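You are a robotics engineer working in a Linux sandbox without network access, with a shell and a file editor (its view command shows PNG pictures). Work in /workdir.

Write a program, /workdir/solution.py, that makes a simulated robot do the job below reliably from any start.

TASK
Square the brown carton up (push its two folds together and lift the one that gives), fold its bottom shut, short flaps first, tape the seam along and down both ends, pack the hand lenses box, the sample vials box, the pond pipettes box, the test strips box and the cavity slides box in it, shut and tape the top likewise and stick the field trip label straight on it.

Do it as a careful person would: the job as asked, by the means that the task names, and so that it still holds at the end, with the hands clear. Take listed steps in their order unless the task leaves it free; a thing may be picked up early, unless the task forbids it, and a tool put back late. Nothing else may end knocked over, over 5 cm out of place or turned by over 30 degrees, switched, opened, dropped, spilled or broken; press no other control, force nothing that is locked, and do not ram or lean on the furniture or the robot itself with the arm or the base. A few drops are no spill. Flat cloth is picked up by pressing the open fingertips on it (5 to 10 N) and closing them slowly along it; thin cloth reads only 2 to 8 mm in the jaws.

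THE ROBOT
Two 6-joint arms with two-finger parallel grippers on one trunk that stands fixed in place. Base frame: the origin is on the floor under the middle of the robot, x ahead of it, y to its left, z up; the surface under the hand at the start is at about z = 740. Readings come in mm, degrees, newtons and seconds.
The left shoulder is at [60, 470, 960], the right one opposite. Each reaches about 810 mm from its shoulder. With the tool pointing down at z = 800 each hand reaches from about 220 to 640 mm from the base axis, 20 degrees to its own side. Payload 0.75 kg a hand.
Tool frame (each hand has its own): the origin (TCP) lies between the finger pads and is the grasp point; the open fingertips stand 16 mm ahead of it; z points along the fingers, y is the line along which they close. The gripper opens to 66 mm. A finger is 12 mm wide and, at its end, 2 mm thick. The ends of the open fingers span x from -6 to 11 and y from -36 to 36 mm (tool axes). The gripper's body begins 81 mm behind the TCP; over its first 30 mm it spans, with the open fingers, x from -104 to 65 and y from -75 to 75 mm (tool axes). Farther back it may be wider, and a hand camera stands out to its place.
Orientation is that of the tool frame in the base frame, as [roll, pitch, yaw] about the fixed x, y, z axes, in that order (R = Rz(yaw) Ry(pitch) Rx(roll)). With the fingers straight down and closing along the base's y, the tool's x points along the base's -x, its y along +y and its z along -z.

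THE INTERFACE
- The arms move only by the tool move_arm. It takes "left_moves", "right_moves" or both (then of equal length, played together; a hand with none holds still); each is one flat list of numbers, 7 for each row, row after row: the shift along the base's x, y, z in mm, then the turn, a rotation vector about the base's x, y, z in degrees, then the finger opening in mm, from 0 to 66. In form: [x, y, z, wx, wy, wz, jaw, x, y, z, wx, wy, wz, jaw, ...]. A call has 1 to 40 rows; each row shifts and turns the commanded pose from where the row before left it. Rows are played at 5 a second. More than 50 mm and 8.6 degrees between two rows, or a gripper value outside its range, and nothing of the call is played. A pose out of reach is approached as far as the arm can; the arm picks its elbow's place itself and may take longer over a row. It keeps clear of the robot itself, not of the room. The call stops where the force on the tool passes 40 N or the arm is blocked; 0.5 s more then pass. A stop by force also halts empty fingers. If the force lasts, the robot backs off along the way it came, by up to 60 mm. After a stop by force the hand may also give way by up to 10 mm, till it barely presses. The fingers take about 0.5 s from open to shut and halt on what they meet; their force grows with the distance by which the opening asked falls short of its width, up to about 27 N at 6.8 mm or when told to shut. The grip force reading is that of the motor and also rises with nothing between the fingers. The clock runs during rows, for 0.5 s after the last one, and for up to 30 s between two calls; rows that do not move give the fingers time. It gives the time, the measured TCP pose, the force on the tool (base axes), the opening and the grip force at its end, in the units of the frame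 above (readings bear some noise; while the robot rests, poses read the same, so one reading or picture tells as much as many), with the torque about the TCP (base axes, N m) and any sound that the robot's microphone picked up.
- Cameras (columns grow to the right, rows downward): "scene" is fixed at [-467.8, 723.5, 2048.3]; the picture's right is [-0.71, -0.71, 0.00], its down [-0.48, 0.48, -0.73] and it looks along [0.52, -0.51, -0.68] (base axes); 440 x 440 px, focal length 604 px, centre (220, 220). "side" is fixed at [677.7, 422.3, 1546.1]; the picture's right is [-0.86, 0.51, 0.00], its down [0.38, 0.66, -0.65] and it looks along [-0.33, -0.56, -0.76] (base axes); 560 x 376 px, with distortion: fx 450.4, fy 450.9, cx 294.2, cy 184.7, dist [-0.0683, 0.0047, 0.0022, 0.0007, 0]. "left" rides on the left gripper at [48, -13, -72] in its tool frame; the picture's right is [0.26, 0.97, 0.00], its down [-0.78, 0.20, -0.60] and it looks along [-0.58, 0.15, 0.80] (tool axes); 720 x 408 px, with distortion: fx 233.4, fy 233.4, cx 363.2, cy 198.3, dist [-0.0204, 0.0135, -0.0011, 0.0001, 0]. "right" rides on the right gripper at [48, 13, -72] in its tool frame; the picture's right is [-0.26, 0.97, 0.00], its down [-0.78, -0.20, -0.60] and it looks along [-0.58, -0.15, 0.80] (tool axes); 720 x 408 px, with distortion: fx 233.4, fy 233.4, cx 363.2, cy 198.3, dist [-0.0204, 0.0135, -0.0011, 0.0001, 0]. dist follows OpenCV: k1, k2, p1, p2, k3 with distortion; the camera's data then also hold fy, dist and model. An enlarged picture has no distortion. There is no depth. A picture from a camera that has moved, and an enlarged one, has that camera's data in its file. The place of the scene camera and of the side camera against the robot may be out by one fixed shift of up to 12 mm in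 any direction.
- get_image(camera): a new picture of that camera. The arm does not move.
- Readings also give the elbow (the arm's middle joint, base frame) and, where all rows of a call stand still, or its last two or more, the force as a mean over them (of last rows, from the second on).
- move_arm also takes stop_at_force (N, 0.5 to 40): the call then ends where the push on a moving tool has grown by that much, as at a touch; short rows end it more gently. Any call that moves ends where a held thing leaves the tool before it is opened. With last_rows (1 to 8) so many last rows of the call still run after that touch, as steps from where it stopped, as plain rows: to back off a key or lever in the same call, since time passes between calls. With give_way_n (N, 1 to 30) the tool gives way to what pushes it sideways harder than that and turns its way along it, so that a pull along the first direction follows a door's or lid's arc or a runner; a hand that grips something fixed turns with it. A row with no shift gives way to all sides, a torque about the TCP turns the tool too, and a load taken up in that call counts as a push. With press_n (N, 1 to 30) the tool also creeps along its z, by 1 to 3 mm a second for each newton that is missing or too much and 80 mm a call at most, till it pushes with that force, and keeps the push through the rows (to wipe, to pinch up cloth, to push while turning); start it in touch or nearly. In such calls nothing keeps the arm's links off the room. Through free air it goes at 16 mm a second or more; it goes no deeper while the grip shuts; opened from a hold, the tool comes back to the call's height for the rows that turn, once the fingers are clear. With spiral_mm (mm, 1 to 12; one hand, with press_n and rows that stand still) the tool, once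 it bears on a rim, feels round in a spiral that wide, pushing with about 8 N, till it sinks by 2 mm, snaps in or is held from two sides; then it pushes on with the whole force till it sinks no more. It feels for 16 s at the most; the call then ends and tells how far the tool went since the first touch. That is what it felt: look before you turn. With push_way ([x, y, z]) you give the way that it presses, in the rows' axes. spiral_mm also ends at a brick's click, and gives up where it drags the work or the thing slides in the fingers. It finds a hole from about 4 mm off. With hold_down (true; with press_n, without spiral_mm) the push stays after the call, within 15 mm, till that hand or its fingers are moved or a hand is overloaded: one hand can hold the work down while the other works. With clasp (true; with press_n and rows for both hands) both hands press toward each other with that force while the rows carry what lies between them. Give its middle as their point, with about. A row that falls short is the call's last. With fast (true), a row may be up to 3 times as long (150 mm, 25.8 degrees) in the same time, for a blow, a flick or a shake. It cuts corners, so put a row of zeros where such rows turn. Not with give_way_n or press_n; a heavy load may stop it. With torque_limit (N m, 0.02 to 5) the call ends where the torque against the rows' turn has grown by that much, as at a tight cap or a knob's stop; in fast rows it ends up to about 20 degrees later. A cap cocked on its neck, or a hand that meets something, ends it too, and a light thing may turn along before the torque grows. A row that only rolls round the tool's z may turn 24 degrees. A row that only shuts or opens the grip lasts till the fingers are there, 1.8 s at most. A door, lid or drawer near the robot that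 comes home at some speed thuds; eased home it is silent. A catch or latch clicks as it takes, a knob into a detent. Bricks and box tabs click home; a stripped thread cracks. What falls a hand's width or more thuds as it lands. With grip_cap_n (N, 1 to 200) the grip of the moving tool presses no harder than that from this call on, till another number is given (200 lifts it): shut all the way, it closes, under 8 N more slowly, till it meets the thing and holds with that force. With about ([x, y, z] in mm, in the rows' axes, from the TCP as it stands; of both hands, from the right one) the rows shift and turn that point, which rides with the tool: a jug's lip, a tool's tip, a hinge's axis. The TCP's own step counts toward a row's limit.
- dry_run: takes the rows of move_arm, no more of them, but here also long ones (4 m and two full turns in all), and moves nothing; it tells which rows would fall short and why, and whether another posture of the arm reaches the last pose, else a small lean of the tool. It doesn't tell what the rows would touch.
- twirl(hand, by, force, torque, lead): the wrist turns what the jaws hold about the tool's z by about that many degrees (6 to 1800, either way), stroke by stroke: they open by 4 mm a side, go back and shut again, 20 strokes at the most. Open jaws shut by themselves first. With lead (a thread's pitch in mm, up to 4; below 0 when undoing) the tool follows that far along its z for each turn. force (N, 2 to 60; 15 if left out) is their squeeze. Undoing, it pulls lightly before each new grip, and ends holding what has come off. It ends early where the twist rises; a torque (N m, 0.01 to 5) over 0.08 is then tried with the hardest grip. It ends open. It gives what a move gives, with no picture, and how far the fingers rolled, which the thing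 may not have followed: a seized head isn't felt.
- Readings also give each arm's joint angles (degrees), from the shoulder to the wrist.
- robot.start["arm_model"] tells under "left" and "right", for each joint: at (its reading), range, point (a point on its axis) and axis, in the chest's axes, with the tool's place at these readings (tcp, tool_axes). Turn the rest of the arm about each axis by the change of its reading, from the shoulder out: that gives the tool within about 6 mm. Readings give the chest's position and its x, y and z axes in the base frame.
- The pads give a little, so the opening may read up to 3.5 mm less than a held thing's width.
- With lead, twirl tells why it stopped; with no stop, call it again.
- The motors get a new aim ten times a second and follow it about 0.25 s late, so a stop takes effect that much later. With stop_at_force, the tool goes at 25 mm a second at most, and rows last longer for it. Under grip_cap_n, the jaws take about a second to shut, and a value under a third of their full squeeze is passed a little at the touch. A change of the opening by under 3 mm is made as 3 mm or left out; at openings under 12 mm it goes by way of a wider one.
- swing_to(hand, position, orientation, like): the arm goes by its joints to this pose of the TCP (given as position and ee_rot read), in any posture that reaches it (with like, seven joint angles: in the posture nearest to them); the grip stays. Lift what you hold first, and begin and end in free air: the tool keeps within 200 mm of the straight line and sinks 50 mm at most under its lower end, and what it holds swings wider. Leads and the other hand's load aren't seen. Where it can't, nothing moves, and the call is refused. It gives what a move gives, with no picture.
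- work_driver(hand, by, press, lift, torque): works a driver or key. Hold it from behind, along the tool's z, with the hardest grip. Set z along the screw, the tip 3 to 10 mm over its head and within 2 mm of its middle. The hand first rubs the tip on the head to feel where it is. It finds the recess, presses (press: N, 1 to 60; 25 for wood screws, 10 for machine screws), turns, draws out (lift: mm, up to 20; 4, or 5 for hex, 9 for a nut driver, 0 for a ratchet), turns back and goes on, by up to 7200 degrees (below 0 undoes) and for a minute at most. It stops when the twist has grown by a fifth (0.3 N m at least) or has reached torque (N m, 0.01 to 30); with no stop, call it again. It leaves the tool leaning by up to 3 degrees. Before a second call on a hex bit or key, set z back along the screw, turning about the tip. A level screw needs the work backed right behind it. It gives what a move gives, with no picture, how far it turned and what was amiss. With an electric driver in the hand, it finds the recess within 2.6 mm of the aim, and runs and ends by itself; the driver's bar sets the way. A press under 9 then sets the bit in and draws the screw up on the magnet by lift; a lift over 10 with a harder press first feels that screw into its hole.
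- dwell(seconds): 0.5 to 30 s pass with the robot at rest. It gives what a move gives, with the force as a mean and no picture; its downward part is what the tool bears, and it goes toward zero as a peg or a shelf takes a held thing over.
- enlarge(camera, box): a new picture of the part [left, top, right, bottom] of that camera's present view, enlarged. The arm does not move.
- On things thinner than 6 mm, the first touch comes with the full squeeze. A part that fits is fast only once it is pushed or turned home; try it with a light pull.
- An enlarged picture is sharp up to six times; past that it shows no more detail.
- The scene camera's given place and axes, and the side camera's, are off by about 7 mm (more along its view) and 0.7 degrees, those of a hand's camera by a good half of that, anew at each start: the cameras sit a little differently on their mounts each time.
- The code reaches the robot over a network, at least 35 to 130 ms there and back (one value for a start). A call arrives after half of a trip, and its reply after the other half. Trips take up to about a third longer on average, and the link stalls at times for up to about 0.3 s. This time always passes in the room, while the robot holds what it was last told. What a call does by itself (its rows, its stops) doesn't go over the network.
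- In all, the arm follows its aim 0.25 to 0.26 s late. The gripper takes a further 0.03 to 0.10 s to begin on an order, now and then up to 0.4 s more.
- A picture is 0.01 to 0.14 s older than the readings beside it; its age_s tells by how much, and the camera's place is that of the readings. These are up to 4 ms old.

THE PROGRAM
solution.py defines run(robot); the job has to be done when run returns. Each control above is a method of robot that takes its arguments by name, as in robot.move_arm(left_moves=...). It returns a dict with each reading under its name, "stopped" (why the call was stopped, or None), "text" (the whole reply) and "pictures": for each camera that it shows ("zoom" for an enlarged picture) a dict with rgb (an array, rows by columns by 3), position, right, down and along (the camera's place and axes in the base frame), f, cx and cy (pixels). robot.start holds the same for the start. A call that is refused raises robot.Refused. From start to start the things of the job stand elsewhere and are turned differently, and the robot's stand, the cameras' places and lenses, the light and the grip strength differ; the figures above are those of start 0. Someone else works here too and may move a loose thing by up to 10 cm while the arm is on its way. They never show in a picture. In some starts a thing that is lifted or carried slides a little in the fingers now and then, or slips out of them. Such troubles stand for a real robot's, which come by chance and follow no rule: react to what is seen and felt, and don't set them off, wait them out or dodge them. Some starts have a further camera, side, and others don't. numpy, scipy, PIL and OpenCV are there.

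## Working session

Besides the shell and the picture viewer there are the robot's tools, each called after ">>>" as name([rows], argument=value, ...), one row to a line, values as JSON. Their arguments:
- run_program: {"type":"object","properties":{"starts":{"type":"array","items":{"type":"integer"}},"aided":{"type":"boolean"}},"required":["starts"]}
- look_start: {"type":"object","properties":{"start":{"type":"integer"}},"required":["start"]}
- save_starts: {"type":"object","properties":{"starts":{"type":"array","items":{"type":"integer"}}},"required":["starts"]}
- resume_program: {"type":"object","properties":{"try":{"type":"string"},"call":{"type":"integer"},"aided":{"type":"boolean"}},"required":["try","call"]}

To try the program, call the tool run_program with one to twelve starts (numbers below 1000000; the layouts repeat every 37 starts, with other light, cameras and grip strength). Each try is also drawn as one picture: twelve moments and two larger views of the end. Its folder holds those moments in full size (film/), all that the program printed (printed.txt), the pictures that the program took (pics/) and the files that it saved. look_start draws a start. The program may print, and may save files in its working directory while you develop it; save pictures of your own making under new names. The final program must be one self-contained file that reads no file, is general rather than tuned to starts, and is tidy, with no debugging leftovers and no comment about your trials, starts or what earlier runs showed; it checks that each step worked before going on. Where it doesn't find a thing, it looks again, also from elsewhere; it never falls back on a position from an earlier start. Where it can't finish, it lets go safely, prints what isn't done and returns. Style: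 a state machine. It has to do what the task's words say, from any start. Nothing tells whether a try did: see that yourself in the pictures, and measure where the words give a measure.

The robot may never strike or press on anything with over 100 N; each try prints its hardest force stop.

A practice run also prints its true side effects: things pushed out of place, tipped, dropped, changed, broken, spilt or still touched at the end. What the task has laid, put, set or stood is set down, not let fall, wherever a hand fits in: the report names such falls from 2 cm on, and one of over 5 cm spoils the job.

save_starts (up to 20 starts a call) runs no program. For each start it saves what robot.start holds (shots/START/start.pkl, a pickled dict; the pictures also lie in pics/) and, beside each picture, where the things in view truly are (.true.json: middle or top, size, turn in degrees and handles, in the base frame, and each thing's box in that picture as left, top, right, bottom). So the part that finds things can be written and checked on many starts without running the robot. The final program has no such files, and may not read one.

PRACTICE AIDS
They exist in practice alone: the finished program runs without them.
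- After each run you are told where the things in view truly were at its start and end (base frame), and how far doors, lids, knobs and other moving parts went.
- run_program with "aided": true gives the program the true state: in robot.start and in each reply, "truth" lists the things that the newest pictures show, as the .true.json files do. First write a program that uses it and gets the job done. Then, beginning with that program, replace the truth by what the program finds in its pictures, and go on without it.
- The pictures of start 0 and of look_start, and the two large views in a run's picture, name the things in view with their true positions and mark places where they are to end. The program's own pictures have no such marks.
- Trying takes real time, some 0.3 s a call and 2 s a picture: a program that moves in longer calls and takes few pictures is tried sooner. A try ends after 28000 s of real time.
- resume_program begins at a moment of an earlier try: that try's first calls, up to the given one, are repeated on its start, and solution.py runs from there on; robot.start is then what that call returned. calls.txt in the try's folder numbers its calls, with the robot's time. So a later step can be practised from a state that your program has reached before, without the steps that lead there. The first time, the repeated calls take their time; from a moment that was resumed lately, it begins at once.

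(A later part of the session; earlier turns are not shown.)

>>> run_program(starts=[1], aided=true)

```text
start 1: the program ran to its end; ended at 0 s after 2 calls; force stops 0; side effects: none; picture: runs/003_start1/film.png
truly, at the start (base frame, mm): brown carton middle [360.0, -58.0, 743.0], turned -65.0 degrees; hand lenses box middle [466.0, 359.0, 756.0], turned -63.0 degrees; brown carton inside top [324.0, -74.0, 815.0], turned -65.0 degrees; sample vials box middle [312.0, 255.0, 757.0], turned -9.0 degrees; pond pipettes box middle [403.0, 153.0, 754.0], turned 16.0 degrees; test strips box middle [482.0, 235.0, 753.0], turned -13.0 degrees; cavity slides box middle [661.0, 203.0, 751.0], turned -179.0 degrees; field trip label middle [651.0, 80.0, 815.0], turned -100.0 degrees; brown carton left bottom flap middle [275.0, -58.0, 750.0], turned to 0.0 degrees (shut 90.0, open 0.0); brown carton front bottom flap middle [286.0, -92.0, 743.0], turned to 0.0 degrees (shut 90.0, open 0.0); brown carton left wall middle [345.0, -26.0, 750.0], turned to 2.0 degrees (shut 90.0, open 0.0); brown carton left top flap middle [415.0, 6.0, 750.0], turned to 0.0 degrees (shut 90.0, open 0.0); brown carton back bottom flap middle [344.0, -219.0, 752.0], turned to 0.0 degrees (shut 90.0, open 0.0); brown carton front top flap middle [434.0, -24.0, 743.0], turned to 0.0 degrees (shut 90.0, open 0.0); brown carton back wall middle [418.0, -185.0, 752.0], turned to 178.0 degrees (shut 90.0, open 0.0); brown carton back top flap middle [492.0, -151.0, 752.0], turned to 0.0 degrees (shut 90.0, open 0.0)
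truly, at the end (base frame, mm): brown carton middle [360.0, -58.0, 743.0], turned -65.0 degrees; hand lenses box middle [466.0, 359.0, 756.0], turned -63.0 degrees; brown carton inside top [324.0, -74.0, 815.0], turned -65.0 degrees; sample vials box middle [312.0, 255.0, 757.0], turned -9.0 degrees; pond pipettes box middle [403.0, 153.0, 754.0], turned 16.0 degrees; test strips box middle [482.0, 235.0, 753.0], turned -13.0 degrees; cavity slides box middle [661.0, 203.0, 751.0], turned -179.0 degrees; field trip label middle [651.0, 80.0, 815.0], turned -100.0 degrees; brown carton left bottom flap middle [275.0, -58.0, 750.0], turned to 0.0 degrees (shut 90.0, open 0.0); brown carton front bottom flap middle [286.0, -92.0, 743.0], turned to 0.0 degrees (shut 90.0, open 0.0); brown carton left wall middle [345.0, -26.0, 750.0], turned to 2.0 degrees (shut 90.0, open 0.0); brown carton left top flap middle [415.0, 6.0, 750.0], turned to 0.0 degrees (shut 90.0, open 0.0); brown carton back bottom flap middle [344.0, -219.0, 752.0], turned to 0.0 degrees (shut 90.0, open 0.0); brown carton front top flap middle [434.0, -24.0, 743.0], turned to 0.0 degrees (shut 90.0, open 0.0); brown carton back wall middle [418.0, -185.0, 752.0], turned to 178.0 degrees (shut 90.0, open 0.0); brown carton back top flap middle [492.0, -151.0, 752.0], turned to 0.0 degrees (shut 90.0, open 0.0)
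truly, parts that move: brown carton left bottom flap turns from 90 (shut) to 0 (open) degrees: 0 at the start, 0 to 0 on the way, 0 at the end; brown carton front bottom flap turns from 90 (shut) to 0 (open) degrees: 0 at the start, 0 to 0 on the way, 0 at the end; brown carton left wall turns from 90 (shut) to 0 (open) degrees: 2 at the start, 2 to 2 on the way, 2 at the end; brown carton left top flap turns from 90 (shut) to 0 (open) degrees: 0 at the start, 0 to 0 on the way, 0 at the end; brown carton back bottom flap turns from 90 (shut) to 0 (open) degrees: 0 at the start, 0 to 0 on the way, 0 at the end; brown carton front top flap turns from 90 (shut) to 0 (open) degrees: 0 at the start, 0 to 0 on the way, 0 at the end; brown carton back wall turns from 90 (shut) to 0 (open) degrees: 178 at the start, 178 to 178 on the way, 178 at the end; brown carton back top flap turns from 90 (shut) to 0 (open) degrees: 0 at the start, 0 to 0 on the way, 0 at the end
312.0, 255.0, 757.0], 'size': [80.0, 54.0, 34.0], 'yaw': -9.0, 'tilt': 0, 'foot_top_z': [740.0, 774.0]}, {'name': 'pond pipettes box', 'centre': [403.0, 153.0, 754.0], 'size': [104.0, 38.0, 28.0], 'yaw': 16.0, 'tilt': 0, 'foot_top_z': [740.0, 768.0]}, {'name': 'test strips box', 'centre': [482.0, 235.0, 753.0], 'size': [78.0, 40.0, 26.0], 'yaw': -13.0, 'tilt': 0, 'foot_top_z': [740.0, 766.0]}, {'name': 'cavity slides box', 'centre': [661.0, 203.0, 751.0], 'size': [82.0, 32.0, 22.0], 'yaw': -179.0, 'tilt': 0, 'foot_top_z': [740.0, 762.0]}, {'name': 'field trip label', 'centre': [651.0, 80.0, 815.0], 'size': [64.0, 100.0, 0.0], 'yaw': -100.0, 'tilt': 0, 'foot_top_z': [814.0, 816.0]}, {'name': 'brown carton left bottom flap', 'centre': [275.0, -58.0, 750.0], 'handles': [[259.0, -90.0, 750.0]], 'moves': 'turns', 'axis':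 [0.42, -0.91, 0.03], 'pivot': [307.0, -43.0, 750.0], 'now': 0.0, 'shut_open': [90.0, 0.0]}, {'name': 'brown carton front bottom flap', 'centre': [286.0, -92.0, 743.0], 'handles': [[247.0, -72.0, 743.0]], 'moves': 'turns', 'axis': [-0.42, 0.91, 0.0], 'pivot': [318.0, -77.0, 743.0], 'now': 0.0, 'shut_open': [90.0, 0.0]}, {'name': 'brown carton left wall', 'centre': [345.0, -26.0, 750.0], 'moves': 'turns', 'axis': [-0.91, -0.42, 0.0], 'pivot': [374.0, -89.0, 750.0], 'now': 2.0, 'shut_open': [90.0, 0.0]}, {'name': 'brown carton left top flap', 'centre': [415.0, 6.0, 750.0], 'handles': [[440.0, 18.0, 750.0]], 'moves': 'turns', 'axis': [-0.42, 0.91, -0.03], 'pivot': [383.0, -8.0, 750.0], 'now': 0.0, 'shut_open': [90.0, 0.0]}, {'name': 'brown carton back bottom flap', 'centre': [344.0, -219.0, 752.0], 'handles': [[333.0, -261.0, 752.0]], 'moves': 'turns', 'axis': [0.42, -0.91, 0.0], 'pivot': [376.0, -204.0, 752.0], 'now': 0.0, 'shut_open': [90.0, 0.0]}, {'name': 'brown carton front top flap', 'centre': [434.0, -24.0, 743.0], 'handles': [[458.0, -13.0, 743.0]], 'moves': 'turns', 'axis': [0.42, -0.91, 0.0], 'pivot': [401.0, -39.0, 743.0], 'now': 0.0, 'shut_open': [90.0, 0.0]}, {'name': 'brown carton back wall', 'centre': [418.0, -185.0, 752.0], 'moves': 'turns', 'axis': [-0.91, -0.42, 0.0], 'pivot': [462.0, -280.0, 750.0], 'now': 178.0, 'shut_open': [90.0, 0.0]}, {'name': 'brown carton back top flap', 'centre': [492.0, -151.0, 752.0], 'handles': [[517.0, -140.0, 752.0]], 'moves': 'turns', 'axis': [-0.42, 0.91, 0.0], 'pivot': [459.0, -166.0, 752.0], 'now': 0.0, 'shut_open': [90.0, 0.0]}]
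['Refused', 'start']
2.59 times; it has an f, cx and cy of its own
```

```bash
cd /workdir; ls -R runs | head -40; cat runs/003_start1/calls.txt; cat runs/003_start1/pics/*zoom*.json
```

```text
runs:
003_start1

runs/003_start1:
calls.txt
film
film.png
pics
printed.txt
solution.py

runs/003_start1/film:
00_0s.png
01_0s.png
02_0s.png
03_0s.png
04_0s.png
05_0s.png
06_0s.png
07_0s.png
08_0s.png
09_0s.png
10_0s.png
11_0s.png

runs/003_start1/pics:
000_left.json
000_left.png
000_right.json
000_right.png
000_scene.json
000_scene.png
000_side.json
000_side.png
001_zoom.json
001_zoom.png
002_zoom.json
002_zoom.png
1 0.1 s enlarge
2 0.1 s enlarge
{"position": [-12.2, 649.0, 1946.5], "right": [-0.8543, -0.5198, 0.0], "down": [-0.4171, 0.6855, -0.5968], "along": [0.3102, -0.5098, -0.8024], "f": 1563.7, "cx": 336.5, "cy": 569.4, "age_s": 0.024}{"position": [-12.2, 649.0, 1946.5], "right": [-0.8543, -0.5198, 0.0], "down": [-0.4171, 0.6855, -0.5968], "along": [0.3102, -0.5098, -0.8024], "f": 1772.2, "cx": -176.0, "cy": 469.3, "age_s": 0.051}
```

View /workdir/runs/003_start1/pics/001_zoom.png

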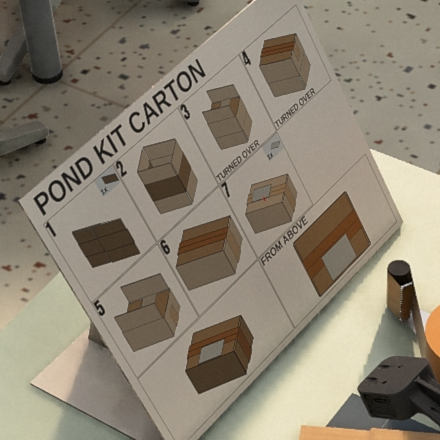

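View /workdir/runs/003_start1/film.png

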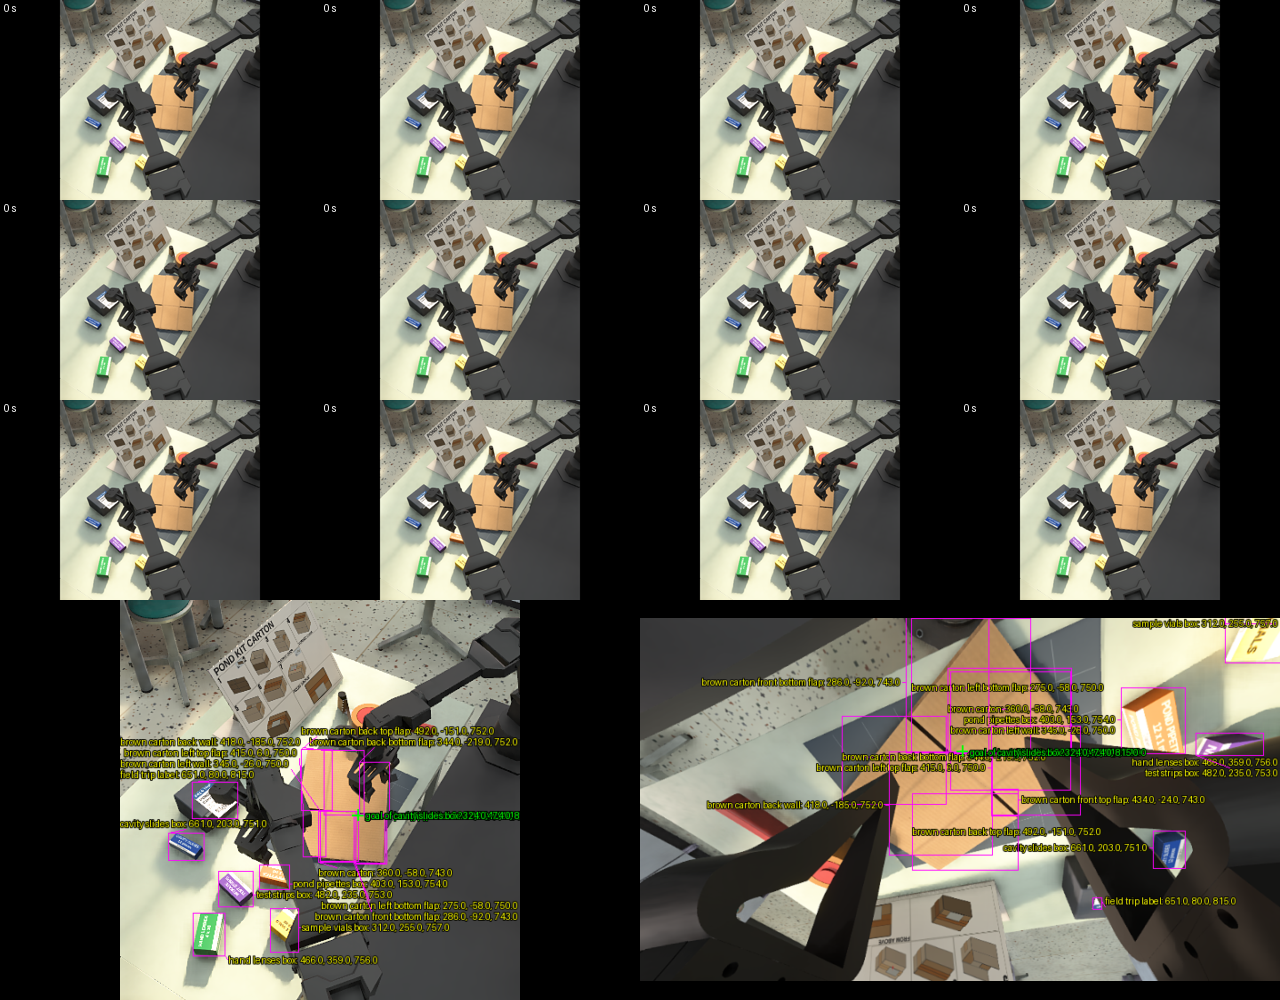

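```bash
cd /workdir; cat > solution.py <<'E'
def run(robot):
    for box in [[290,130,390,230],[340,160,440,260],[290,200,390,300],[340,260,440,360],[200,140,300,240],[200,320,360,440],[110,220,280,380]]:
        r=robot.enlarge(camera='scene',box=box)
E
cat > tools/mont.py <<'E'
import sys
from PIL import Image
out=sys.argv[1]; cols=int(sys.argv[2]); sc=float(sys.argv[3]); fs=sys.argv[4:]
ims=[Image.open(f).convert('RGB') for f in fs]
ims=[i.resize((int(i.width*sc),int(i.height*sc)),Image.LANCZOS) for i in ims]
w=max(i.width for i in ims);h=max(i.height for i in ims)
W=Image.new('RGB',(w*cols,h*((len(ims)+cols-1)//cols)))
for k,i in enumerate(ims): W.paste(i,((k%cols)*w,(k//cols)*h))
W.save(out)
E
```

```text
(no output)
```

>>> run_program(starts=[7])

```text
start 7: the program ran to its end; ended at 1 s after 7 calls; force stops 0; side effects: none; picture: runs/004_start7/film.png
truly, at the start (base frame, mm): brown carton middle [408.0, -100.0, 743.0], turned -104.0 degrees; hand lenses box middle [546.0, 43.0, 756.0], turned -86.0 degrees; brown carton inside top [370.0, -91.0, 815.0], turned -104.0 degrees; sample vials box middle [409.0, 133.0, 757.0], turned -12.0 degrees; pond pipettes box middle [219.0, 67.0, 755.0], turned -99.0 degrees; test strips box middle [285.0, 196.0, 753.0], turned 101.0 degrees; cavity slides box middle [420.0, 255.0, 751.0], turned -62.0 degrees; field trip label middle [632.0, 59.0, 815.0], turned -104.0 degrees; brown carton left bottom flap middle [342.0, -48.0, 750.0], turned to 0.0 degrees (shut 90.0, open 0.0); brown carton front bottom flap middle [329.0, -81.0, 743.0], turned to 0.0 degrees (shut 90.0, open 0.0); brown carton back bottom flap middle [296.0, -217.0, 752.0], turned to 0.0 degrees (shut 90.0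, open 0.0); brown carton left wall middle [417.0, -66.0, 750.0], turned to 2.0 degrees (shut 90.0, open 0.0); brown carton back wall middle [375.0, -236.0, 752.0], turned to 178.0 degrees (shut 90.0, open 0.0); brown carton right bottom flap middle [291.0, -252.0, 746.0], turned to -0.0 degrees (shut 90.0, open 0.0); brown carton right wall middle [366.0, -270.0, 746.0], turned to 2.0 degrees (shut 90.0, open 0.0); brown carton left top flap middle [492.0, -85.0, 750.0], turned to 0.0 degrees (shut 90.0, open 0.0)
truly, at the end (base frame, mm): brown carton middle [408.0, -100.0, 743.0], turned -104.0 degrees; hand lenses box middle [546.0, 43.0, 756.0], turned -86.0 degrees; brown carton inside top [370.0, -91.0, 815.0], turned -104.0 degrees; sample vials box middle [409.0, 133.0, 757.0], turned -12.0 degrees; pond pipettes box middle [219.0, 67.0, 755.0], turned -99.0 degrees; test strips box middle [285.0, 196.0, 753.0], turned 101.0 degrees; cavity slides box middle [420.0, 255.0, 751.0], turned -62.0 degrees; field trip label middle [632.0, 59.0, 815.0], turned -104.0 degrees; brown carton left bottom flap middle [342.0, -48.0, 750.0], turned to 0.0 degrees (shut 90.0, open 0.0); brown carton front bottom flap middle [329.0, -81.0, 743.0], turned to 0.0 degrees (shut 90.0, open 0.0); brown carton back bottom flap middle [296.0, -217.0, 752.0], turned to 0.0 degrees (shut 90.0, open 0.0); brown carton left wall middle [417.0, -66.0, 750.0], turned to 2.0 degrees (shut 90.0, open 0.0); brown carton back wall middle [375.0, -236.0, 752.0], turned to 178.0 degrees (shut 90.0, open 0.0); brown carton right bottom flap middle [291.0, -252.0, 746.0], turned to -0.0 degrees (shut 90.0, open 0.0); brown carton right wall middle [366.0, -270.0, 746.0], turned to 2.0 degrees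 (shut 90.0, open 0.0); brown carton left top flap middle [492.0, -85.0, 750.0], turned to 0.0 degrees (shut 90.0, open 0.0)
truly, parts that move: brown carton left bottom flap turns from 90 (shut) to 0 (open) degrees: 0 at the start, 0 to 0 on the way, 0 at the end; brown carton front bottom flap turns from 90 (shut) to 0 (open) degrees: 0 at the start, 0 to 0 on the way, 0 at the end; brown carton back bottom flap turns from 90 (shut) to 0 (open) degrees: 0 at the start, 0 to 0 on the way, 0 at the end; brown carton left wall turns from 90 (shut) to 0 (open) degrees: 2 at the start, 2 to 2 on the way, 2 at the end; brown carton back wall turns from 90 (shut) to 0 (open) degrees: 178 at the start, 178 to 178 on the way, 178 at the end; brown carton right bottom flap turns from 90 (shut) to 0 (open) degrees: -0 at the start, -0 to -0 on the way, -0 at the end; brown carton right wall turns from 90 (shut) to 0 (open) degrees: 2 at the start, 2 to 2 on the way, 2 at the end; brown carton left top flap turns from 90 (shut) to 0 (open) degrees: 0 at the start, 0 to 0 on the way, 0 at the end
```

```bash
cd /workdir; python3 tools/mont.py tmp/a.png 4 1 runs/004_start7/pics/*zoom.png
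```

```text
(no output)
```

View /workdir/tmp/a.png

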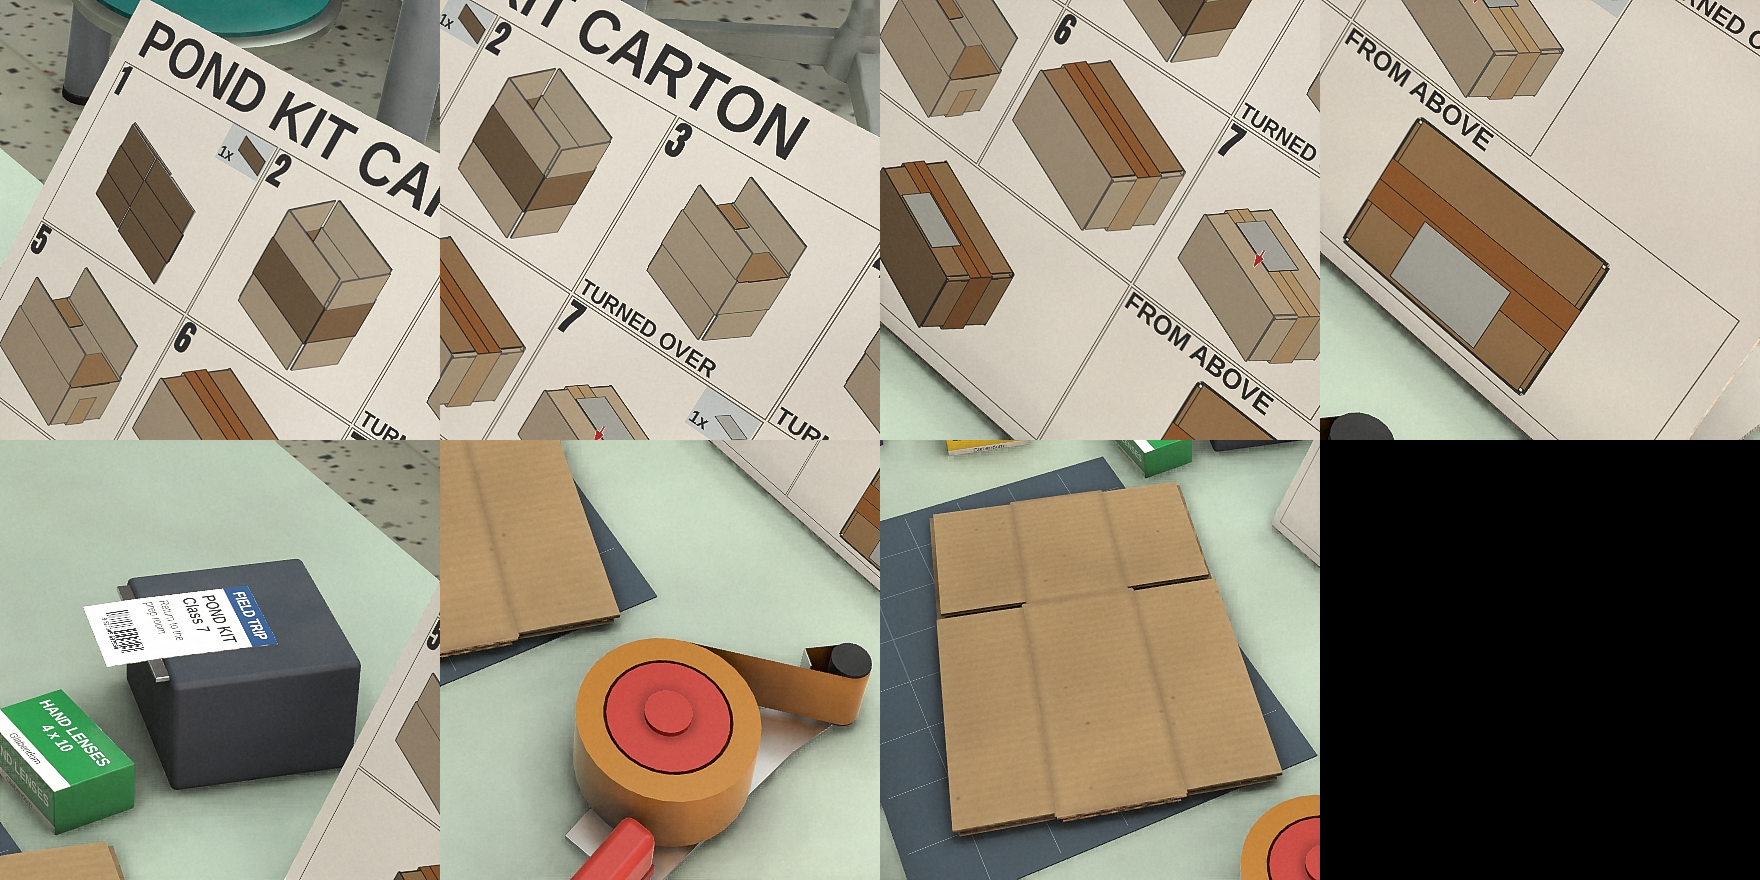

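```bash
cd /workdir
python3 - <<'E'
import pickle,numpy as np
from scipy.spatial.transform import Rotation as Ro
np.set_printoptions(precision=2,suppress=True,linewidth=200)
for s in [0,1,2,3,4]:
    st=pickle.load(open(f'shots/{s}/start.pkl','rb'))
    for h in ['left','right']:
        m=st['arm_model'][h]
        P=np.array(m['point']);A=np.array(m['axis']);q=np.radians(m['at']);t=np.array(m['tcp']);R=np.array(m['tool_axes']).T
        # undo to zero config
        for j in range(7):
            if j==2: continue
            Rj=Ro.from_rotvec(-A[j]/np.linalg.norm(A[j])*q[j]).as_matrix();p=P[j].copy()
            for k in range(j+1,7): P[k]=p+Rj@(P[k]-p);A[k]=Rj@A[k]
            t=p+Rj@(t-p);R=Rj@R
        if s<2: print(h,'\n',P,'\n',A,'\n',t,'\n',R)
        print(s,h,st['chest position'],st[h+'_position'],st[h+'_ee_rot'],P[0],t)
    print({c:(p['rgb'].shape,p['f'],p['cx'],p['cy'],p.get('dist')) for c,p in st['pictures'].items()})
E
```

```text
left 
 [[ 60.   470.   -48.  ]
 [ 60.   470.     0.  ]
 [ 60.   470.     0.  ]
 [119.55 470.01 299.96]
 [119.51 469.99 499.96]
 [119.59 469.96 599.99]
 [119.6  470.   704.71]] 
 [[ 0.  0. -1.]
 [ 0.  1.  0.]
 [ 0.  0.  0.]
 [ 0.  1.  0.]
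 [-0. -0. -1.]
 [ 0.  1. -0.]
 [-0. -0. -1.]] 
 [119.58 469.99 799.73] 
 [[ 1.  0. -0.]
 [-0.  1.  0.]
 [ 0. -0.  1.]]
0 left [-0.1, -0.1, 960.0] [347.3, 59.5, 1028.2] [179.1, -0.6, 179.8] [ 60. 470. -48.] [119.58 469.99 799.73]
right 
 [[  60.   -470.    -48.  ]
 [  60.   -470.      0.  ]
 [  60.   -470.      0.  ]
 [ 119.56 -469.95  300.02]
 [ 119.52 -470.    500.02]
 [ 119.5  -470.03  600.02]
 [ 119.56 -469.96  704.84]] 
 [[ 0.  0.  1.]
 [-0.  1.  0.]
 [ 0.  0.  0.]
 [-0.  1. -0.]
 [-0. -0.  1.]
 [-0.  1. -0.]
 [-0.  0.  1.]] 
 [ 119.38 -470.    799.84] 
 [[ 1. -0. -0.]
 [ 0.  1.  0.]
 [ 0.  0.  1.]]
0 right [-0.1, -0.1, 960.0] [430.4, -260.4, 986.6] [-179.7, -0.8, -179.8] [  60. -470.  -48.] [ 119.38 -470.    799.84]
{'scene': ((440, 440, 3), 604.4, 220.0, 220.0, None), 'right': ((408, 720, 3), 233.4, 363.2, 198.3, array([-0.02,  0.01, -0.  ,  0.  ,  0.  ])), 'left': ((408, 720, 3), 233.4, 363.2, 198.3, array([-0.02,  0.01, -0.  ,  0.  ,  0.  ])), 'side': ((376, 560, 3), 450.4, 294.2, 184.7, array([-0.07,  0.  ,  0.  ,  0.  ,  0.  ]))}
left 
 [[ 60.   470.   -48.  ]
 [ 60.   470.     0.  ]
 [ 60.   470.     0.  ]
 [119.59 469.95 300.01]
 [119.65 469.98 500.05]
 [119.58 469.96 600.04]
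 [119.59 469.96 704.85]] 
 [[ 0.  0. -1.]
 [-0.  1.  0.]
 [ 0.  0.  0.]
 [-0.  1. -0.]
 [ 0.  0. -1.]
 [ 0.  1.  0.]
 [ 0.  0. -1.]] 
 [119.5  469.97 799.76] 
 [[ 1.  0. -0.]
 [-0.  1. -0.]
 [ 0. -0.  1.]]
1 left [-0.2, -0.0, 960.1] [345.1, 235.8, 1064.1] [179.5, -0.6, 179.8] [ 60. 470. -48.] [119.5  469.97 799.76]
right 
 [[  60.   -470.    -48.  ]
 [  60.   -470.      0.  ]
 [  60.   -470.      0.  ]
 [ 119.57 -469.99  299.96]
 [ 119.59 -470.04  499.96]
 [ 119.5  -470.    599.96]
 [ 119.48 -469.97  704.78]] 
 [[ 0.  0.  1.]
 [-0.  1.  0.]
 [ 0.  0.  0.]
 [-0.  1. -0.]
 [ 0. -0.  1.]
 [ 0.  1.  0.]
 [ 0.  0.  1.]] 
 [ 119.39 -470.    799.8 ] 
 [[ 1. -0. -0.]
 [ 0.  1.  0.]
 [ 0.  0.  1.]]
1 right [-0.2, -0.0, 960.1] [281.7, -59.9, 948.0] [-179.1, -0.5, -179.8] [  60. -470.  -48.] [ 119.39 -470.    799.8 ]
{'scene': ((440, 440, 3), 604.1, 220.0, 220.0, None), 'right': ((408, 720, 3), 233.4, 363.2, 198.3, array([-0.02,  0.01, -0.  ,  0.  ,  0.  ])), 'left': ((408, 720, 3), 233.4, 363.2, 198.3, array([-0.02,  0.01, -0.  ,  0.  ,  0.  ])), 'side': ((376, 560, 3), 380.5, 294.2, 184.7, array([-0.07,  0.  ,  0.  ,  0.  ,  0.  ]))}
2 left [-0.0, -0.0, 960.0] [343.6, 79.7, 1018.4] [179.1, -0.5, 179.8] [ 60.  470.  -48.1] [119.51 469.99 799.75]
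2 right [-0.0, -0.0, 960.0] [425.7, -351.5, 1008.9] [-179.8, -0.7, -180.0] [  60. -470.  -48.] [ 119.53 -470.01  799.81]
{'scene': ((440, 440, 3), 359.1, 220.0, 220.0, None), 'right': ((408, 720, 3), 233.4, 363.2, 198.3, array([-0.02,  0.01, -0.  ,  0.  ,  0.  ])), 'left': ((408, 720, 3), 233.4, 363.2, 198.3, array([-0.02,  0.01, -0.  ,  0.  ,  0.  ])), 'side': ((376, 560, 3), 433.1, 294.2, 184.7, array([-0.07,  0.  ,  0.  ,  0.  ,  0.  ]))}
3 left [0.1, -0.2, 959.9] [350.7, 24.2, 978.3] [179.1, -0.6, 179.7] [ 60.  470.  -48.1] [119.52 470.07 799.68]
3 right [0.1, -0.2, 959.9] [411.1, -357.7, 1029.0] [-179.6, -0.7, -179.9] [  60. -470.  -48.] [ 119.47 -469.98  799.7 ]
{'scene': ((440, 440, 3), 430.5, 220.0, 220.0, None), 'right': ((408, 720, 3), 233.4, 363.2, 198.3, array([-0.02,  0.01, -0.  ,  0.  ,  0.  ])), 'left': ((408, 720, 3), 233.4, 363.2, 198.3, array([-0.02,  0.01, -0.  ,  0.  ,  0.  ])), 'side': ((376, 560, 3), 403.1, 294.2, 184.7, array([-0.07,  0.  ,  0.  ,  0.  ,  0.  ]))}
4 left [0.1, 0.2, 959.9] [337.8, 101.8, 1047.3] [179.3, -0.5, 179.7] [ 60. 470. -48.] [119.58 470.03 799.77]
4 right [0.1, 0.2, 959.9] [358.6, -213.4, 987.3] [-179.4, -0.6, -179.8] [  60. -470.  -48.] [ 119.52 -470.01  799.7 ]
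{'scene': ((440, 440, 3), 415.6, 220.0, 220.0, None), 'right': ((408, 720, 3), 233.4, 363.2, 198.3, array([-0.02,  0.01, -0.  ,  0.  ,  0.  ])), 'left': ((408, 720, 3), 233.4, 363.2, 198.3, array([-0.02,  0.01, -0.  ,  0.  ,  0.  ])), 'side': ((376, 560, 3), 451.4, 294.2, 184.7, array([-0.07,  0.  ,  0.  ,  0.  ,  0.  ]))}
```

```bash
cd /workdir; mkdir -p src exp; cat > src/kin.py <<'E'
import numpy as np
from scipy.spatial.transform import Rotation

X, Y, Z = np.eye(3)
SIDE = {"left": -1.0, "right": 1.0}
SHOULDER = {"left": np.array([60.0, 470.0, 960.0]), "right": np.array([60.0, -470.0, 960.0])}
UPPER_ARM, FOREARM, HAND = np.array([59.55, 0.0, 300.0]), 300.0, 199.8
JOINT_LOW = np.array([-175.0, -104.0, 2.0, -175.0, -105.0, -175.0])
JOINT_HIGH = np.array([175.0, 70.0, 178.0, 175.0, 126.0, 175.0])


def vec(*values):
    return np.array(values, float)


def unit(v):
    return np.asarray(v, float) / np.linalg.norm(v)


def rot(axis, degrees):
    return Rotation.from_rotvec(unit(axis) * np.radians(degrees)).as_matrix()


def rotvec(matrix):
    return np.degrees(Rotation.from_matrix(matrix).as_rotvec())


def from_rotvec(degrees):
    return Rotation.from_rotvec(np.radians(degrees)).as_matrix()


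def pose(matrix=None, position=(0, 0, 0)):
    T = np.eye(4)
    if matrix is not None:
        T[:3, :3] = matrix
    T[:3, 3] = position
    return T


def apply(T, points):
    return np.asarray(points, float) @ T[:3, :3].T + T[:3, 3]


def inverse(T):
    return pose(T[:3, :3].T, -T[:3, :3].T @ T[:3, 3])


def frame(z, x=None, y=None):
    """Axes with the given z and with x (or y) as near as can be to the given one."""
    z = unit(z)
    if x is None:
        x = np.cross(y, z)
    x = unit(x - z * np.dot(x, z))
    return np.column_stack([x, np.cross(z, x), z])


def heading(yaw, dip=0.0):
    a, d = np.radians(yaw), np.radians(dip)
    return vec(np.cos(a) * np.cos(d), np.sin(a) * np.cos(d), -np.sin(d))


def wrap(degrees, period=360.0):
    return (degrees + period / 2) % period - period / 2


def forward(hand, q):
    """Tool pose, elbow and wrist for six joint angles."""
    s = SIDE[hand]
    R = rot(Z, s * q[0]) @ rot(Y, q[1])
    elbow = SHOULDER[hand] + R @ UPPER_ARM
    R = R @ rot(Y, q[2])
    wrist = elbow + R[:, 2] * FOREARM
    R = R @ rot(Z, s * q[3]) @ rot(Y, q[4]) @ rot(Z, s * q[5])
    return pose(R, wrist + R[:, 2] * HAND), elbow, wrist


def postures(hand, T):
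    """The joint angles, elbow up, that give this tool pose, whatever the joints' ranges."""
    s = SIDE[hand]
    w = T[:3, 3] - T[:3, 2] * HAND - SHOULDER[hand]
    upper, span = np.linalg.norm(UPPER_ARM), np.linalg.norm(w)
    c = (span ** 2 - upper ** 2 - FOREARM ** 2) / (2 * upper * FOREARM)
    if abs(c) >= 1:
        return []
    bend = np.arccos(c)
    offset = np.arctan2(UPPER_ARM[0], UPPER_ARM[2])
    lean = np.arctan2(np.hypot(w[0], w[1]), w[2]) - np.arctan2(FOREARM * np.sin(bend), upper + FOREARM * c)
    q0, q1, q2 = np.degrees([np.arctan2(w[1], w[0]), lean - offset, bend + offset])
    M = (rot(Z, q0) @ rot(Y, q1 + q2)).T @ T[:3, :3]
    found = []
    for k in (1, -1):
        q4 = np.degrees(np.arctan2(k * np.hypot(M[0, 2], M[1, 2]), M[2, 2]))
        q3 = np.degrees(np.arctan2(k * M[1, 2], k * M[0, 2]))
        q5 = np.degrees(np.arctan2(k * M[2, 1], -k * M[2, 0]))
        found.append(vec(s * q0, q1, q2, s * q3, q4, s * q5))
    return found


def joint_margin(q):
    return min(np.min(q - JOINT_LOW), np.min(JOINT_HIGH - q), q[2] - 22.0)
E
cat > exp/e1.py <<'E'
import time,os
np.set_printoptions(precision=1,suppress=True,linewidth=200)
def show(r,h):
    print(round(r['time_s'],2),r['stopped'],r[h+'_position'],r[h+'_ee_rot'],r[h+'_force'],r[h+'_joint angles'],list(r.get('pictures',{})))
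def run(robot):
    print(os.getcwd(),os.listdir('.'),os.path.exists('/workdir/src/kin.py'))
    t=time.time()
    r=robot.move_arm(right_moves=[0,0,0,0,0,0,66]);print(r['text'],list(r),time.time()-t)
    for i in range(2):
        r=robot.move_arm(right_moves=[0,0,0,0,0,0,66]);show(r,'right');print(time.time()-t)
    for d in [(0,0,20),(0,0,20),(0,0,-20),(0,0,-20),(5,0,0),(5,0,0),(5,0,0),(-5,0,0),(-5,0,0),(-5,0,0),(0,3,0),(0,3,0),(0,-3,0),(0,-3,0)]:
        r=robot.move_arm(right_moves=list(d)+[0,0,0,66]);print(d,end=' ');show(r,'right')
    print(time.time()-t)
    r=robot.dwell(seconds=1);show(r,'right');print(time.time()-t)
    r=robot.dry_run(right_moves=[400,0,0,0,0,0,66]);print(r);print(time.time()-t)
    r=robot.get_image(camera='right');print(r['text'],list(r));print(time.time()-t)
    r=robot.move_arm(right_moves=[0,0,0,0,0,0,66]*40);show(r,'right');print(time.time()-t)
E
cat src/kin.py exp/e1.py > solution.py
```

```text
(no output)
```

>>> run_program(starts=[0])

```text
start 0: the program ran to its end; ended at 24 s after 21 calls; force stops 0; side effects: none; picture: runs/005_start0/film.png
truly, at the start (base frame, mm): brown carton middle [408.0, -200.0, 743.0], turned -93.0 degrees; hand lenses box middle [578.0, 86.0, 756.0], turned 77.0 degrees; brown carton inside top [368.0, -198.0, 815.0], turned -93.0 degrees; sample vials box middle [413.0, 18.0, 757.0], turned 75.0 degrees; pond pipettes box middle [253.0, 156.0, 754.0], turned 160.0 degrees; test strips box middle [377.0, 168.0, 753.0], turned 95.0 degrees; cavity slides box middle [273.0, 33.0, 751.0], turned 64.0 degrees; field trip label middle [548.0, -128.0, 815.0], turned -90.0 degrees; brown carton back wall middle [401.0, -340.0, 752.0], turned to 178.0 degrees (shut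 90.0, open 0.0); brown carton back top flap middle [482.0, -344.0, 752.0], turned to 0.0 degrees (shut 90.0, open 0.0); brown carton front top flap middle [489.0, -204.0, 743.0], turned to 0.0 degrees (shut 90.0, open 0.0); brown carton left wall middle [410.0, -165.0, 750.0], turned to 2.0 degrees (shut 90.0, open 0.0); brown carton left top flap middle [487.0, -169.0, 750.0], turned to 0.0 degrees (shut 90.0, open 0.0); brown carton back bottom flap middle [319.0, -336.0, 752.0], turned to 0.0 degrees (shut 90.0, open 0.0); brown carton front bottom flap middle [327.0, -196.0, 743.0], turned to 0.0 degrees (shut 90.0, open 0.0); brown carton left bottom flap middle [332.0, -161.0, 750.0], turned to 0.0 degrees (shut 90.0, open 0.0)
truly, at the end (base frame, mm): brown carton middle [408.0, -200.0, 743.0], turned -93.0 degrees; hand lenses box middle [578.0, 86.0, 756.0], turned 77.0 degrees; brown carton inside top [368.0, -198.0, 815.0], turned -93.0 degrees; sample vials box middle [413.0, 18.0, 757.0], turned 75.0 degrees; pond pipettes box middle [253.0, 156.0, 754.0], turned 160.0 degrees; test strips box middle [377.0, 168.0, 753.0], turned 95.0 degrees; cavity slides box middle [273.0, 33.0, 751.0], turned 64.0 degrees; field trip label middle [548.0, -128.0, 815.0], turned -90.0 degrees; brown carton back wall middle [401.0, -340.0, 752.0], turned to 178.0 degrees (shut 90.0, open 0.0); brown carton back top flap middle [482.0, -344.0, 752.0], turned to 0.0 degrees (shut 90.0, open 0.0); brown carton front top flap middle [489.0, -204.0, 743.0], turned to 0.0 degrees (shut 90.0, open 0.0); brown carton left wall middle [410.0, -165.0, 750.0], turned to 2.0 degrees (shut 90.0, open 0.0); brown carton left top flap middle [487.0, -169.0, 750.0], turned to 0.0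 degrees (shut 90.0, open 0.0); brown carton back bottom flap middle [319.0, -336.0, 752.0], turned to 0.0 degrees (shut 90.0, open 0.0); brown carton front bottom flap middle [327.0, -196.0, 743.0], turned to 0.0 degrees (shut 90.0, open 0.0); brown carton left bottom flap middle [332.0, -161.0, 750.0], turned to 0.0 degrees (shut 90.0, open 0.0)
truly, parts that move: brown carton back wall turns from 90 (shut) to 0 (open) degrees: 178 at the start, 178 to 178 on the way, 178 at the end; brown carton back top flap turns from 90 (shut) to 0 (open) degrees: 0 at the start, 0 to 0 on the way, 0 at the end; brown carton front top flap turns from 90 (shut) to 0 (open) degrees: 0 at the start, 0 to 0 on the way, 0 at the end; brown carton left wall turns from 90 (shut) to 0 (open) degrees: 2 at the start, 2 to 2 on the way, 2 at the end; brown carton left top flap turns from 90 (shut) to 0 (open) degrees: 0 at the start, 0 to 0 on the way, 0 at the end; brown carton back bottom flap turns from 90 (shut) to 0 (open) degrees: 0 at the start, 0 to 0 on the way, 0 at the end; brown carton front bottom flap turns from 90 (shut) to 0 (open) degrees: 0 at the start, 0 to 0 on the way, 0 at the end; brown carton left bottom flap turns from 90 (shut) to 0 (open) degrees: 0 at the start, 0 to 0 on the way, 0 at the end
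.2 None [430.4, -260.6, 1001.5] [-179.3, -1.3, -179.8] [-3.0, -2.0, -4.9] [29.5, 14.4, 0.0, 82.1, 0.0, 84.9, 29.2] []
(0, 0, 20) 4.0 None [431.1, -260.2, 1021.4] [-179.3, -1.3, -179.8] [-2.4, -1.0, -4.5] [29.5, 14.4, 0.0, 78.4, 0.0, 88.7, 29.2] []
(0, 0, -20) 4.8 None [431.8, -259.4, 1005.2] [-179.5, -0.9, -179.8] [6.0, 2.9, 2.4] [29.5, 14.4, 0.0, 81.5, 0.0, 85.2, 29.2] []
(0, 0, -20) 5.5 None [431.0, -259.8, 989.3] [-179.7, -0.6, -179.7] [4.1, 2.1, 2.6] [29.5, 14.5, 0.0, 84.5, 0.0, 81.8, 29.2] []
(5, 0, 0) 6.3 None [432.1, -259.6, 987.3] [-179.6, -0.7, -179.7] [-9.3, -4.4, -2.2] [29.5, 14.8, 0.0, 84.4, 0.0, 81.7, 29.2] []
(5, 0, 0) 7.1 None [437.1, -259.5, 988.1] [-179.7, -0.6, -179.8] [-9.8, -4.3, -2.4] [29.2, 15.6, 0.0, 83.1, 0.0, 82.1, 28.9] []
(5, 0, 0) 7.9 None [442.7, -259.3, 988.3] [-179.7, -0.6, -179.8] [-8.7, -4.4, -3.4] [28.8, 16.6, 0.0, 81.6, 0.0, 82.5, 28.6] []
(-5, 0, 0) 8.7 None [441.6, -259.7, 985.9] [-179.5, -0.9, -179.8] [6.5, 3.2, 2.1] [28.8, 16.6, 0.0, 82.0, 0.0, 82.4, 28.6] []
(-5, 0, 0) 9.5 None [437.1, -259.3, 980.6] [-179.2, -1.5, -179.7] [12.2, 6.8, 1.5] [29.2, 16.5, 0.0, 83.2, 0.0, 82.1, 28.8] []
(-5, 0, 0) 10.3 None [432.7, -259.6, 981.7] [-179.2, -1.4, -179.7] [10.7, 6.3, 1.3] [29.4, 15.6, 0.0, 84.3, 0.0, 81.8, 29.1] []
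(0, 3, 0) 11.1 None [431.2, -257.5, 981.5] [-179.2, -1.4, -179.7] [4.2, 2.6, 0.2] [29.8, 15.6, 0.0, 84.3, 0.0, 81.8, 29.4] []
(0, 3, 0) 11.9 None [430.6, -255.9, 981.9] [-179.2, -1.4, -179.8] [0.0, 0.9, -1.9] [30.0, 15.6, 0.0, 84.3, 0.0, 81.8, 29.7] []
(0, -3, 0) 12.7 None [430.9, -255.8, 982.0] [-179.3, -1.3, -179.8] [6.9, 4.9, 0.8] [30.0, 15.6, 0.0, 84.3, 0.0, 81.7, 29.7] []
(0, -3, 0) 13.4 None [431.9, -257.7, 981.9] [-179.3, -1.3, -179.8] [8.5, 5.9, 1.7] [29.7, 15.6, 0.0, 84.3, 0.0, 81.7, 29.5] []
9.136070251464844
15.0 None [431.8, -257.8, 982.0] [-179.3, -1.3, -179.8] [10.1, 4.8, 0.5] [29.7, 15.5, 0.0, 84.3, 0.0, 81.6, 29.4] []
10.080531597137451
{'stopped': None, 'text': 'right hand would fall short: row 1 (row 1: the arm is stretched; short by 253.0 mm and 0.0 degrees; no clear posture reaches the last pose from here)', 'right hand would fall short': 'row 1 (row 1: the arm is stretched; short by 253.0 mm and 0.0 degrees; no clear posture reaches the last pose from here)', 'pictures': {}}
10.207498550415039
taken ['stopped', 'text', 'taken', 'pictures']
11.082702159881592
23.8 None [431.3, -258.3, 982.4] [-179.3, -1.2, -179.8] [5.7, 2.7, -1.5] [29.7, 15.4, 0.0, 84.5, 0.1, 81.6, 29.4] []
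15.439920663833618
```

```bash
cd /workdir; d=$(ls -d runs/* | tail -1); cat $d/printed.txt; ls $d/pics $d
```

```text
/workdir/runs/005_start0 ['.link', 'solution.py', 'printed.txt', 'pics'] True
time_s: 0.8
left_position: [347.8, 59.5, 1028.0]
left_ee_rot: [179.1, -0.4, 179.8]
left_force: [5.9, -8.6, 3.8]
left_mean force: [5.1, -7.16, 4.12]
left_torque: [0.09, 0.18, -0.02]
left_grip_width: 65.9
left_gripper_force: 0.1
left_joint angles: [55.0, 31.7, 0.0, 50.0, -0.1, 99.4, 54.7]
left_elbow: [179.0, 298.9, 1184.1]
right_position: [430.4, -260.5, 986.7]
right_ee_rot: [-179.6, -0.8, -179.8]
right_force: [-3.1, -1.7, -1.5]
right_mean force: [-2.05, -1.66, -1.18]
right_torque: [0.21, -0.1, 0.01]
right_grip_width: 65.9
right_gripper_force: 0.0
right_joint angles: [29.5, 14.5, 0.0, 85.0, 0.1, 81.4, 29.2]
right_elbow: [176.0, -405.0, 1236.1]
right joints allow a turn about the tool's z of: [140.0, -200.0]
chest position: [-0.1, -0.1, 960.0]
chest axes: [[1.0, 0.0, 0.0], [0.0, 1.0, 0.0], [0.0, 0.0, 1.0]] ['stopped', 'text', 'time_s', 'left_position', 'left_ee_rot', 'left_force', 'left_mean force', 'left_torque', 'left_grip_width', 'left_gripper_force', 'left_joint angles', 'left_elbow', 'right_position', 'right_ee_rot', 'right_force', 'right_mean force', 'right_torque', 'right_grip_width', 'right_gripper_force', 'right_joint angles', 'right_elbow', "right joints allow a turn about the tool's z of", 'chest position', 'chest axes', 'pictures'] 0.5981330871582031
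1.6 None [430.5, -260.5, 986.7] [-179.6, -0.7, -179.8] [-2.8, -3.0, -1.1] [29.5, 14.5, 0.0, 84.9, 0.1, 81.5, 29.2] []
1.096759557723999
2.4 None [430.5, -260.4, 986.8] [-179.6, -0.7, -179.8] [-2.3, -1.9, -0.9] [29.5, 14.5, 0.0, 84.9, 0.0, 81.5, 29.2] []
1.5955524444580078
(0, 0, 20) 3.2 None [430.4, -260.6, 1001.5] [-179.3, -1.3, -179.8] [-3.0, -2.0, -4.9] [29.5, 14.4, 0.0, 82.1, 0.0, 84.9, 29.2] []
(0, 0, 20) 4.0 None [431.1, -260.2, 1021.4] [-179.3, -1.3, -179.8] [-2.4, -1.0, -4.5] [29.5, 14.4, 0.0, 78.4, 0.0, 88.7, 29.2] []
(0, 0, -20) 4.8 None [431.8, -259.4, 1005.2] [-179.5, -0.9, -179.8] [6.0, 2.9, 2.4] [29.5, 14.4, 0.0, 81.5, 0.0, 85.2, 29.2] []
(0, 0, -20) 5.5 None [431.0, -259.8, 989.3] [-179.7, -0.6, -179.7] [4.1, 2.1, 2.6] [29.5, 14.5, 0.0, 84.5, 0.0, 81.8, 29.2] []
(5, 0, 0) 6.3 None [432.1, -259.6, 987.3] [-179.6, -0.7, -179.7] [-9.3, -4.4, -2.2] [29.5, 14.8, 0.0, 84.4, 0.0, 81.7, 29.2] []
(5, 0, 0) 7.1 None [437.1, -259.5, 988.1] [-179.7, -0.6, -179.8] [-9.8, -4.3, -2.4] [29.2, 15.6, 0.0, 83.1, 0.0, 82.1, 28.9] []
(5, 0, 0) 7.9 None [442.7, -259.3, 988.3] [-179.7, -0.6, -179.8] [-8.7, -4.4, -3.4] [28.8, 16.6, 0.0, 81.6, 0.0, 82.5, 28.6] []
(-5, 0, 0) 8.7 None [441.6, -259.7, 985.9] [-179.5, -0.9, -179.8] [6.5, 3.2, 2.1] [28.8, 16.6, 0.0, 82.0, 0.0, 82.4, 28.6] []
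(-5, 0, 0) 9.5 None [437.1, -259.3, 980.6] [-179.2, -1.5, -179.7] [12.2, 6.8, 1.5] [29.2, 16.5, 0.0, 83.2, 0.0, 82.1, 28.8] []
(-5, 0, 0) 10.3 None [432.7, -259.6, 981.7] [-179.2, -1.4, -179.7] [10.7, 6.3, 1.3] [29.4, 15.6, 0.0, 84.3, 0.0, 81.8, 29.1] []
(0, 3, 0) 11.1 None [431.2, -257.5, 981.5] [-179.2, -1.4, -179.7] [4.2, 2.6, 0.2] [29.8, 15.6, 0.0, 84.3, 0.0, 81.8, 29.4] []
(0, 3, 0) 11.9 None [430.6, -255.9, 981.9] [-179.2, -1.4, -179.8] [0.0, 0.9, -1.9] [30.0, 15.6, 0.0, 84.3, 0.0, 81.8, 29.7] []
(0, -3, 0) 12.7 None [430.9, -255.8, 982.0] [-179.3, -1.3, -179.8] [6.9, 4.9, 0.8] [30.0, 15.6, 0.0, 84.3, 0.0, 81.7, 29.7] []
(0, -3, 0) 13.4 None [431.9, -257.7, 981.9] [-179.3, -1.3, -179.8] [8.5, 5.9, 1.7] [29.7, 15.6, 0.0, 84.3, 0.0, 81.7, 29.5] []
9.136070251464844
15.0 None [431.8, -257.8, 982.0] [-179.3, -1.3, -179.8] [10.1, 4.8, 0.5] [29.7, 15.5, 0.0, 84.3, 0.0, 81.6, 29.4] []
10.080531597137451
{'stopped': None, 'text': 'right hand would fall short: row 1 (row 1: the arm is stretched; short by 253.0 mm and 0.0 degrees; no clear posture reaches the last pose from here)', 'right hand would fall short': 'row 1 (row 1: the arm is stretched; short by 253.0 mm and 0.0 degrees; no clear posture reaches the last pose from here)', 'pictures': {}}
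10.207498550415039
taken ['stopped', 'text', 'taken', 'pictures']
11.082702159881592
23.8 None [431.3, -258.3, 982.4] [-179.3, -1.2, -179.8] [5.7, 2.7, -1.5] [29.7, 15.4, 0.0, 84.5, 0.1, 81.6, 29.4] []
15.439920663833618
runs/005_start0:
calls.txt
film
film.png
pics
printed.txt
solution.py

runs/005_start0/pics:
000_left.json
000_left.png
000_right.json
000_right.png
000_scene.json
000_scene.png
000_side.json
000_side.png
022_right.json
022_right.png
```

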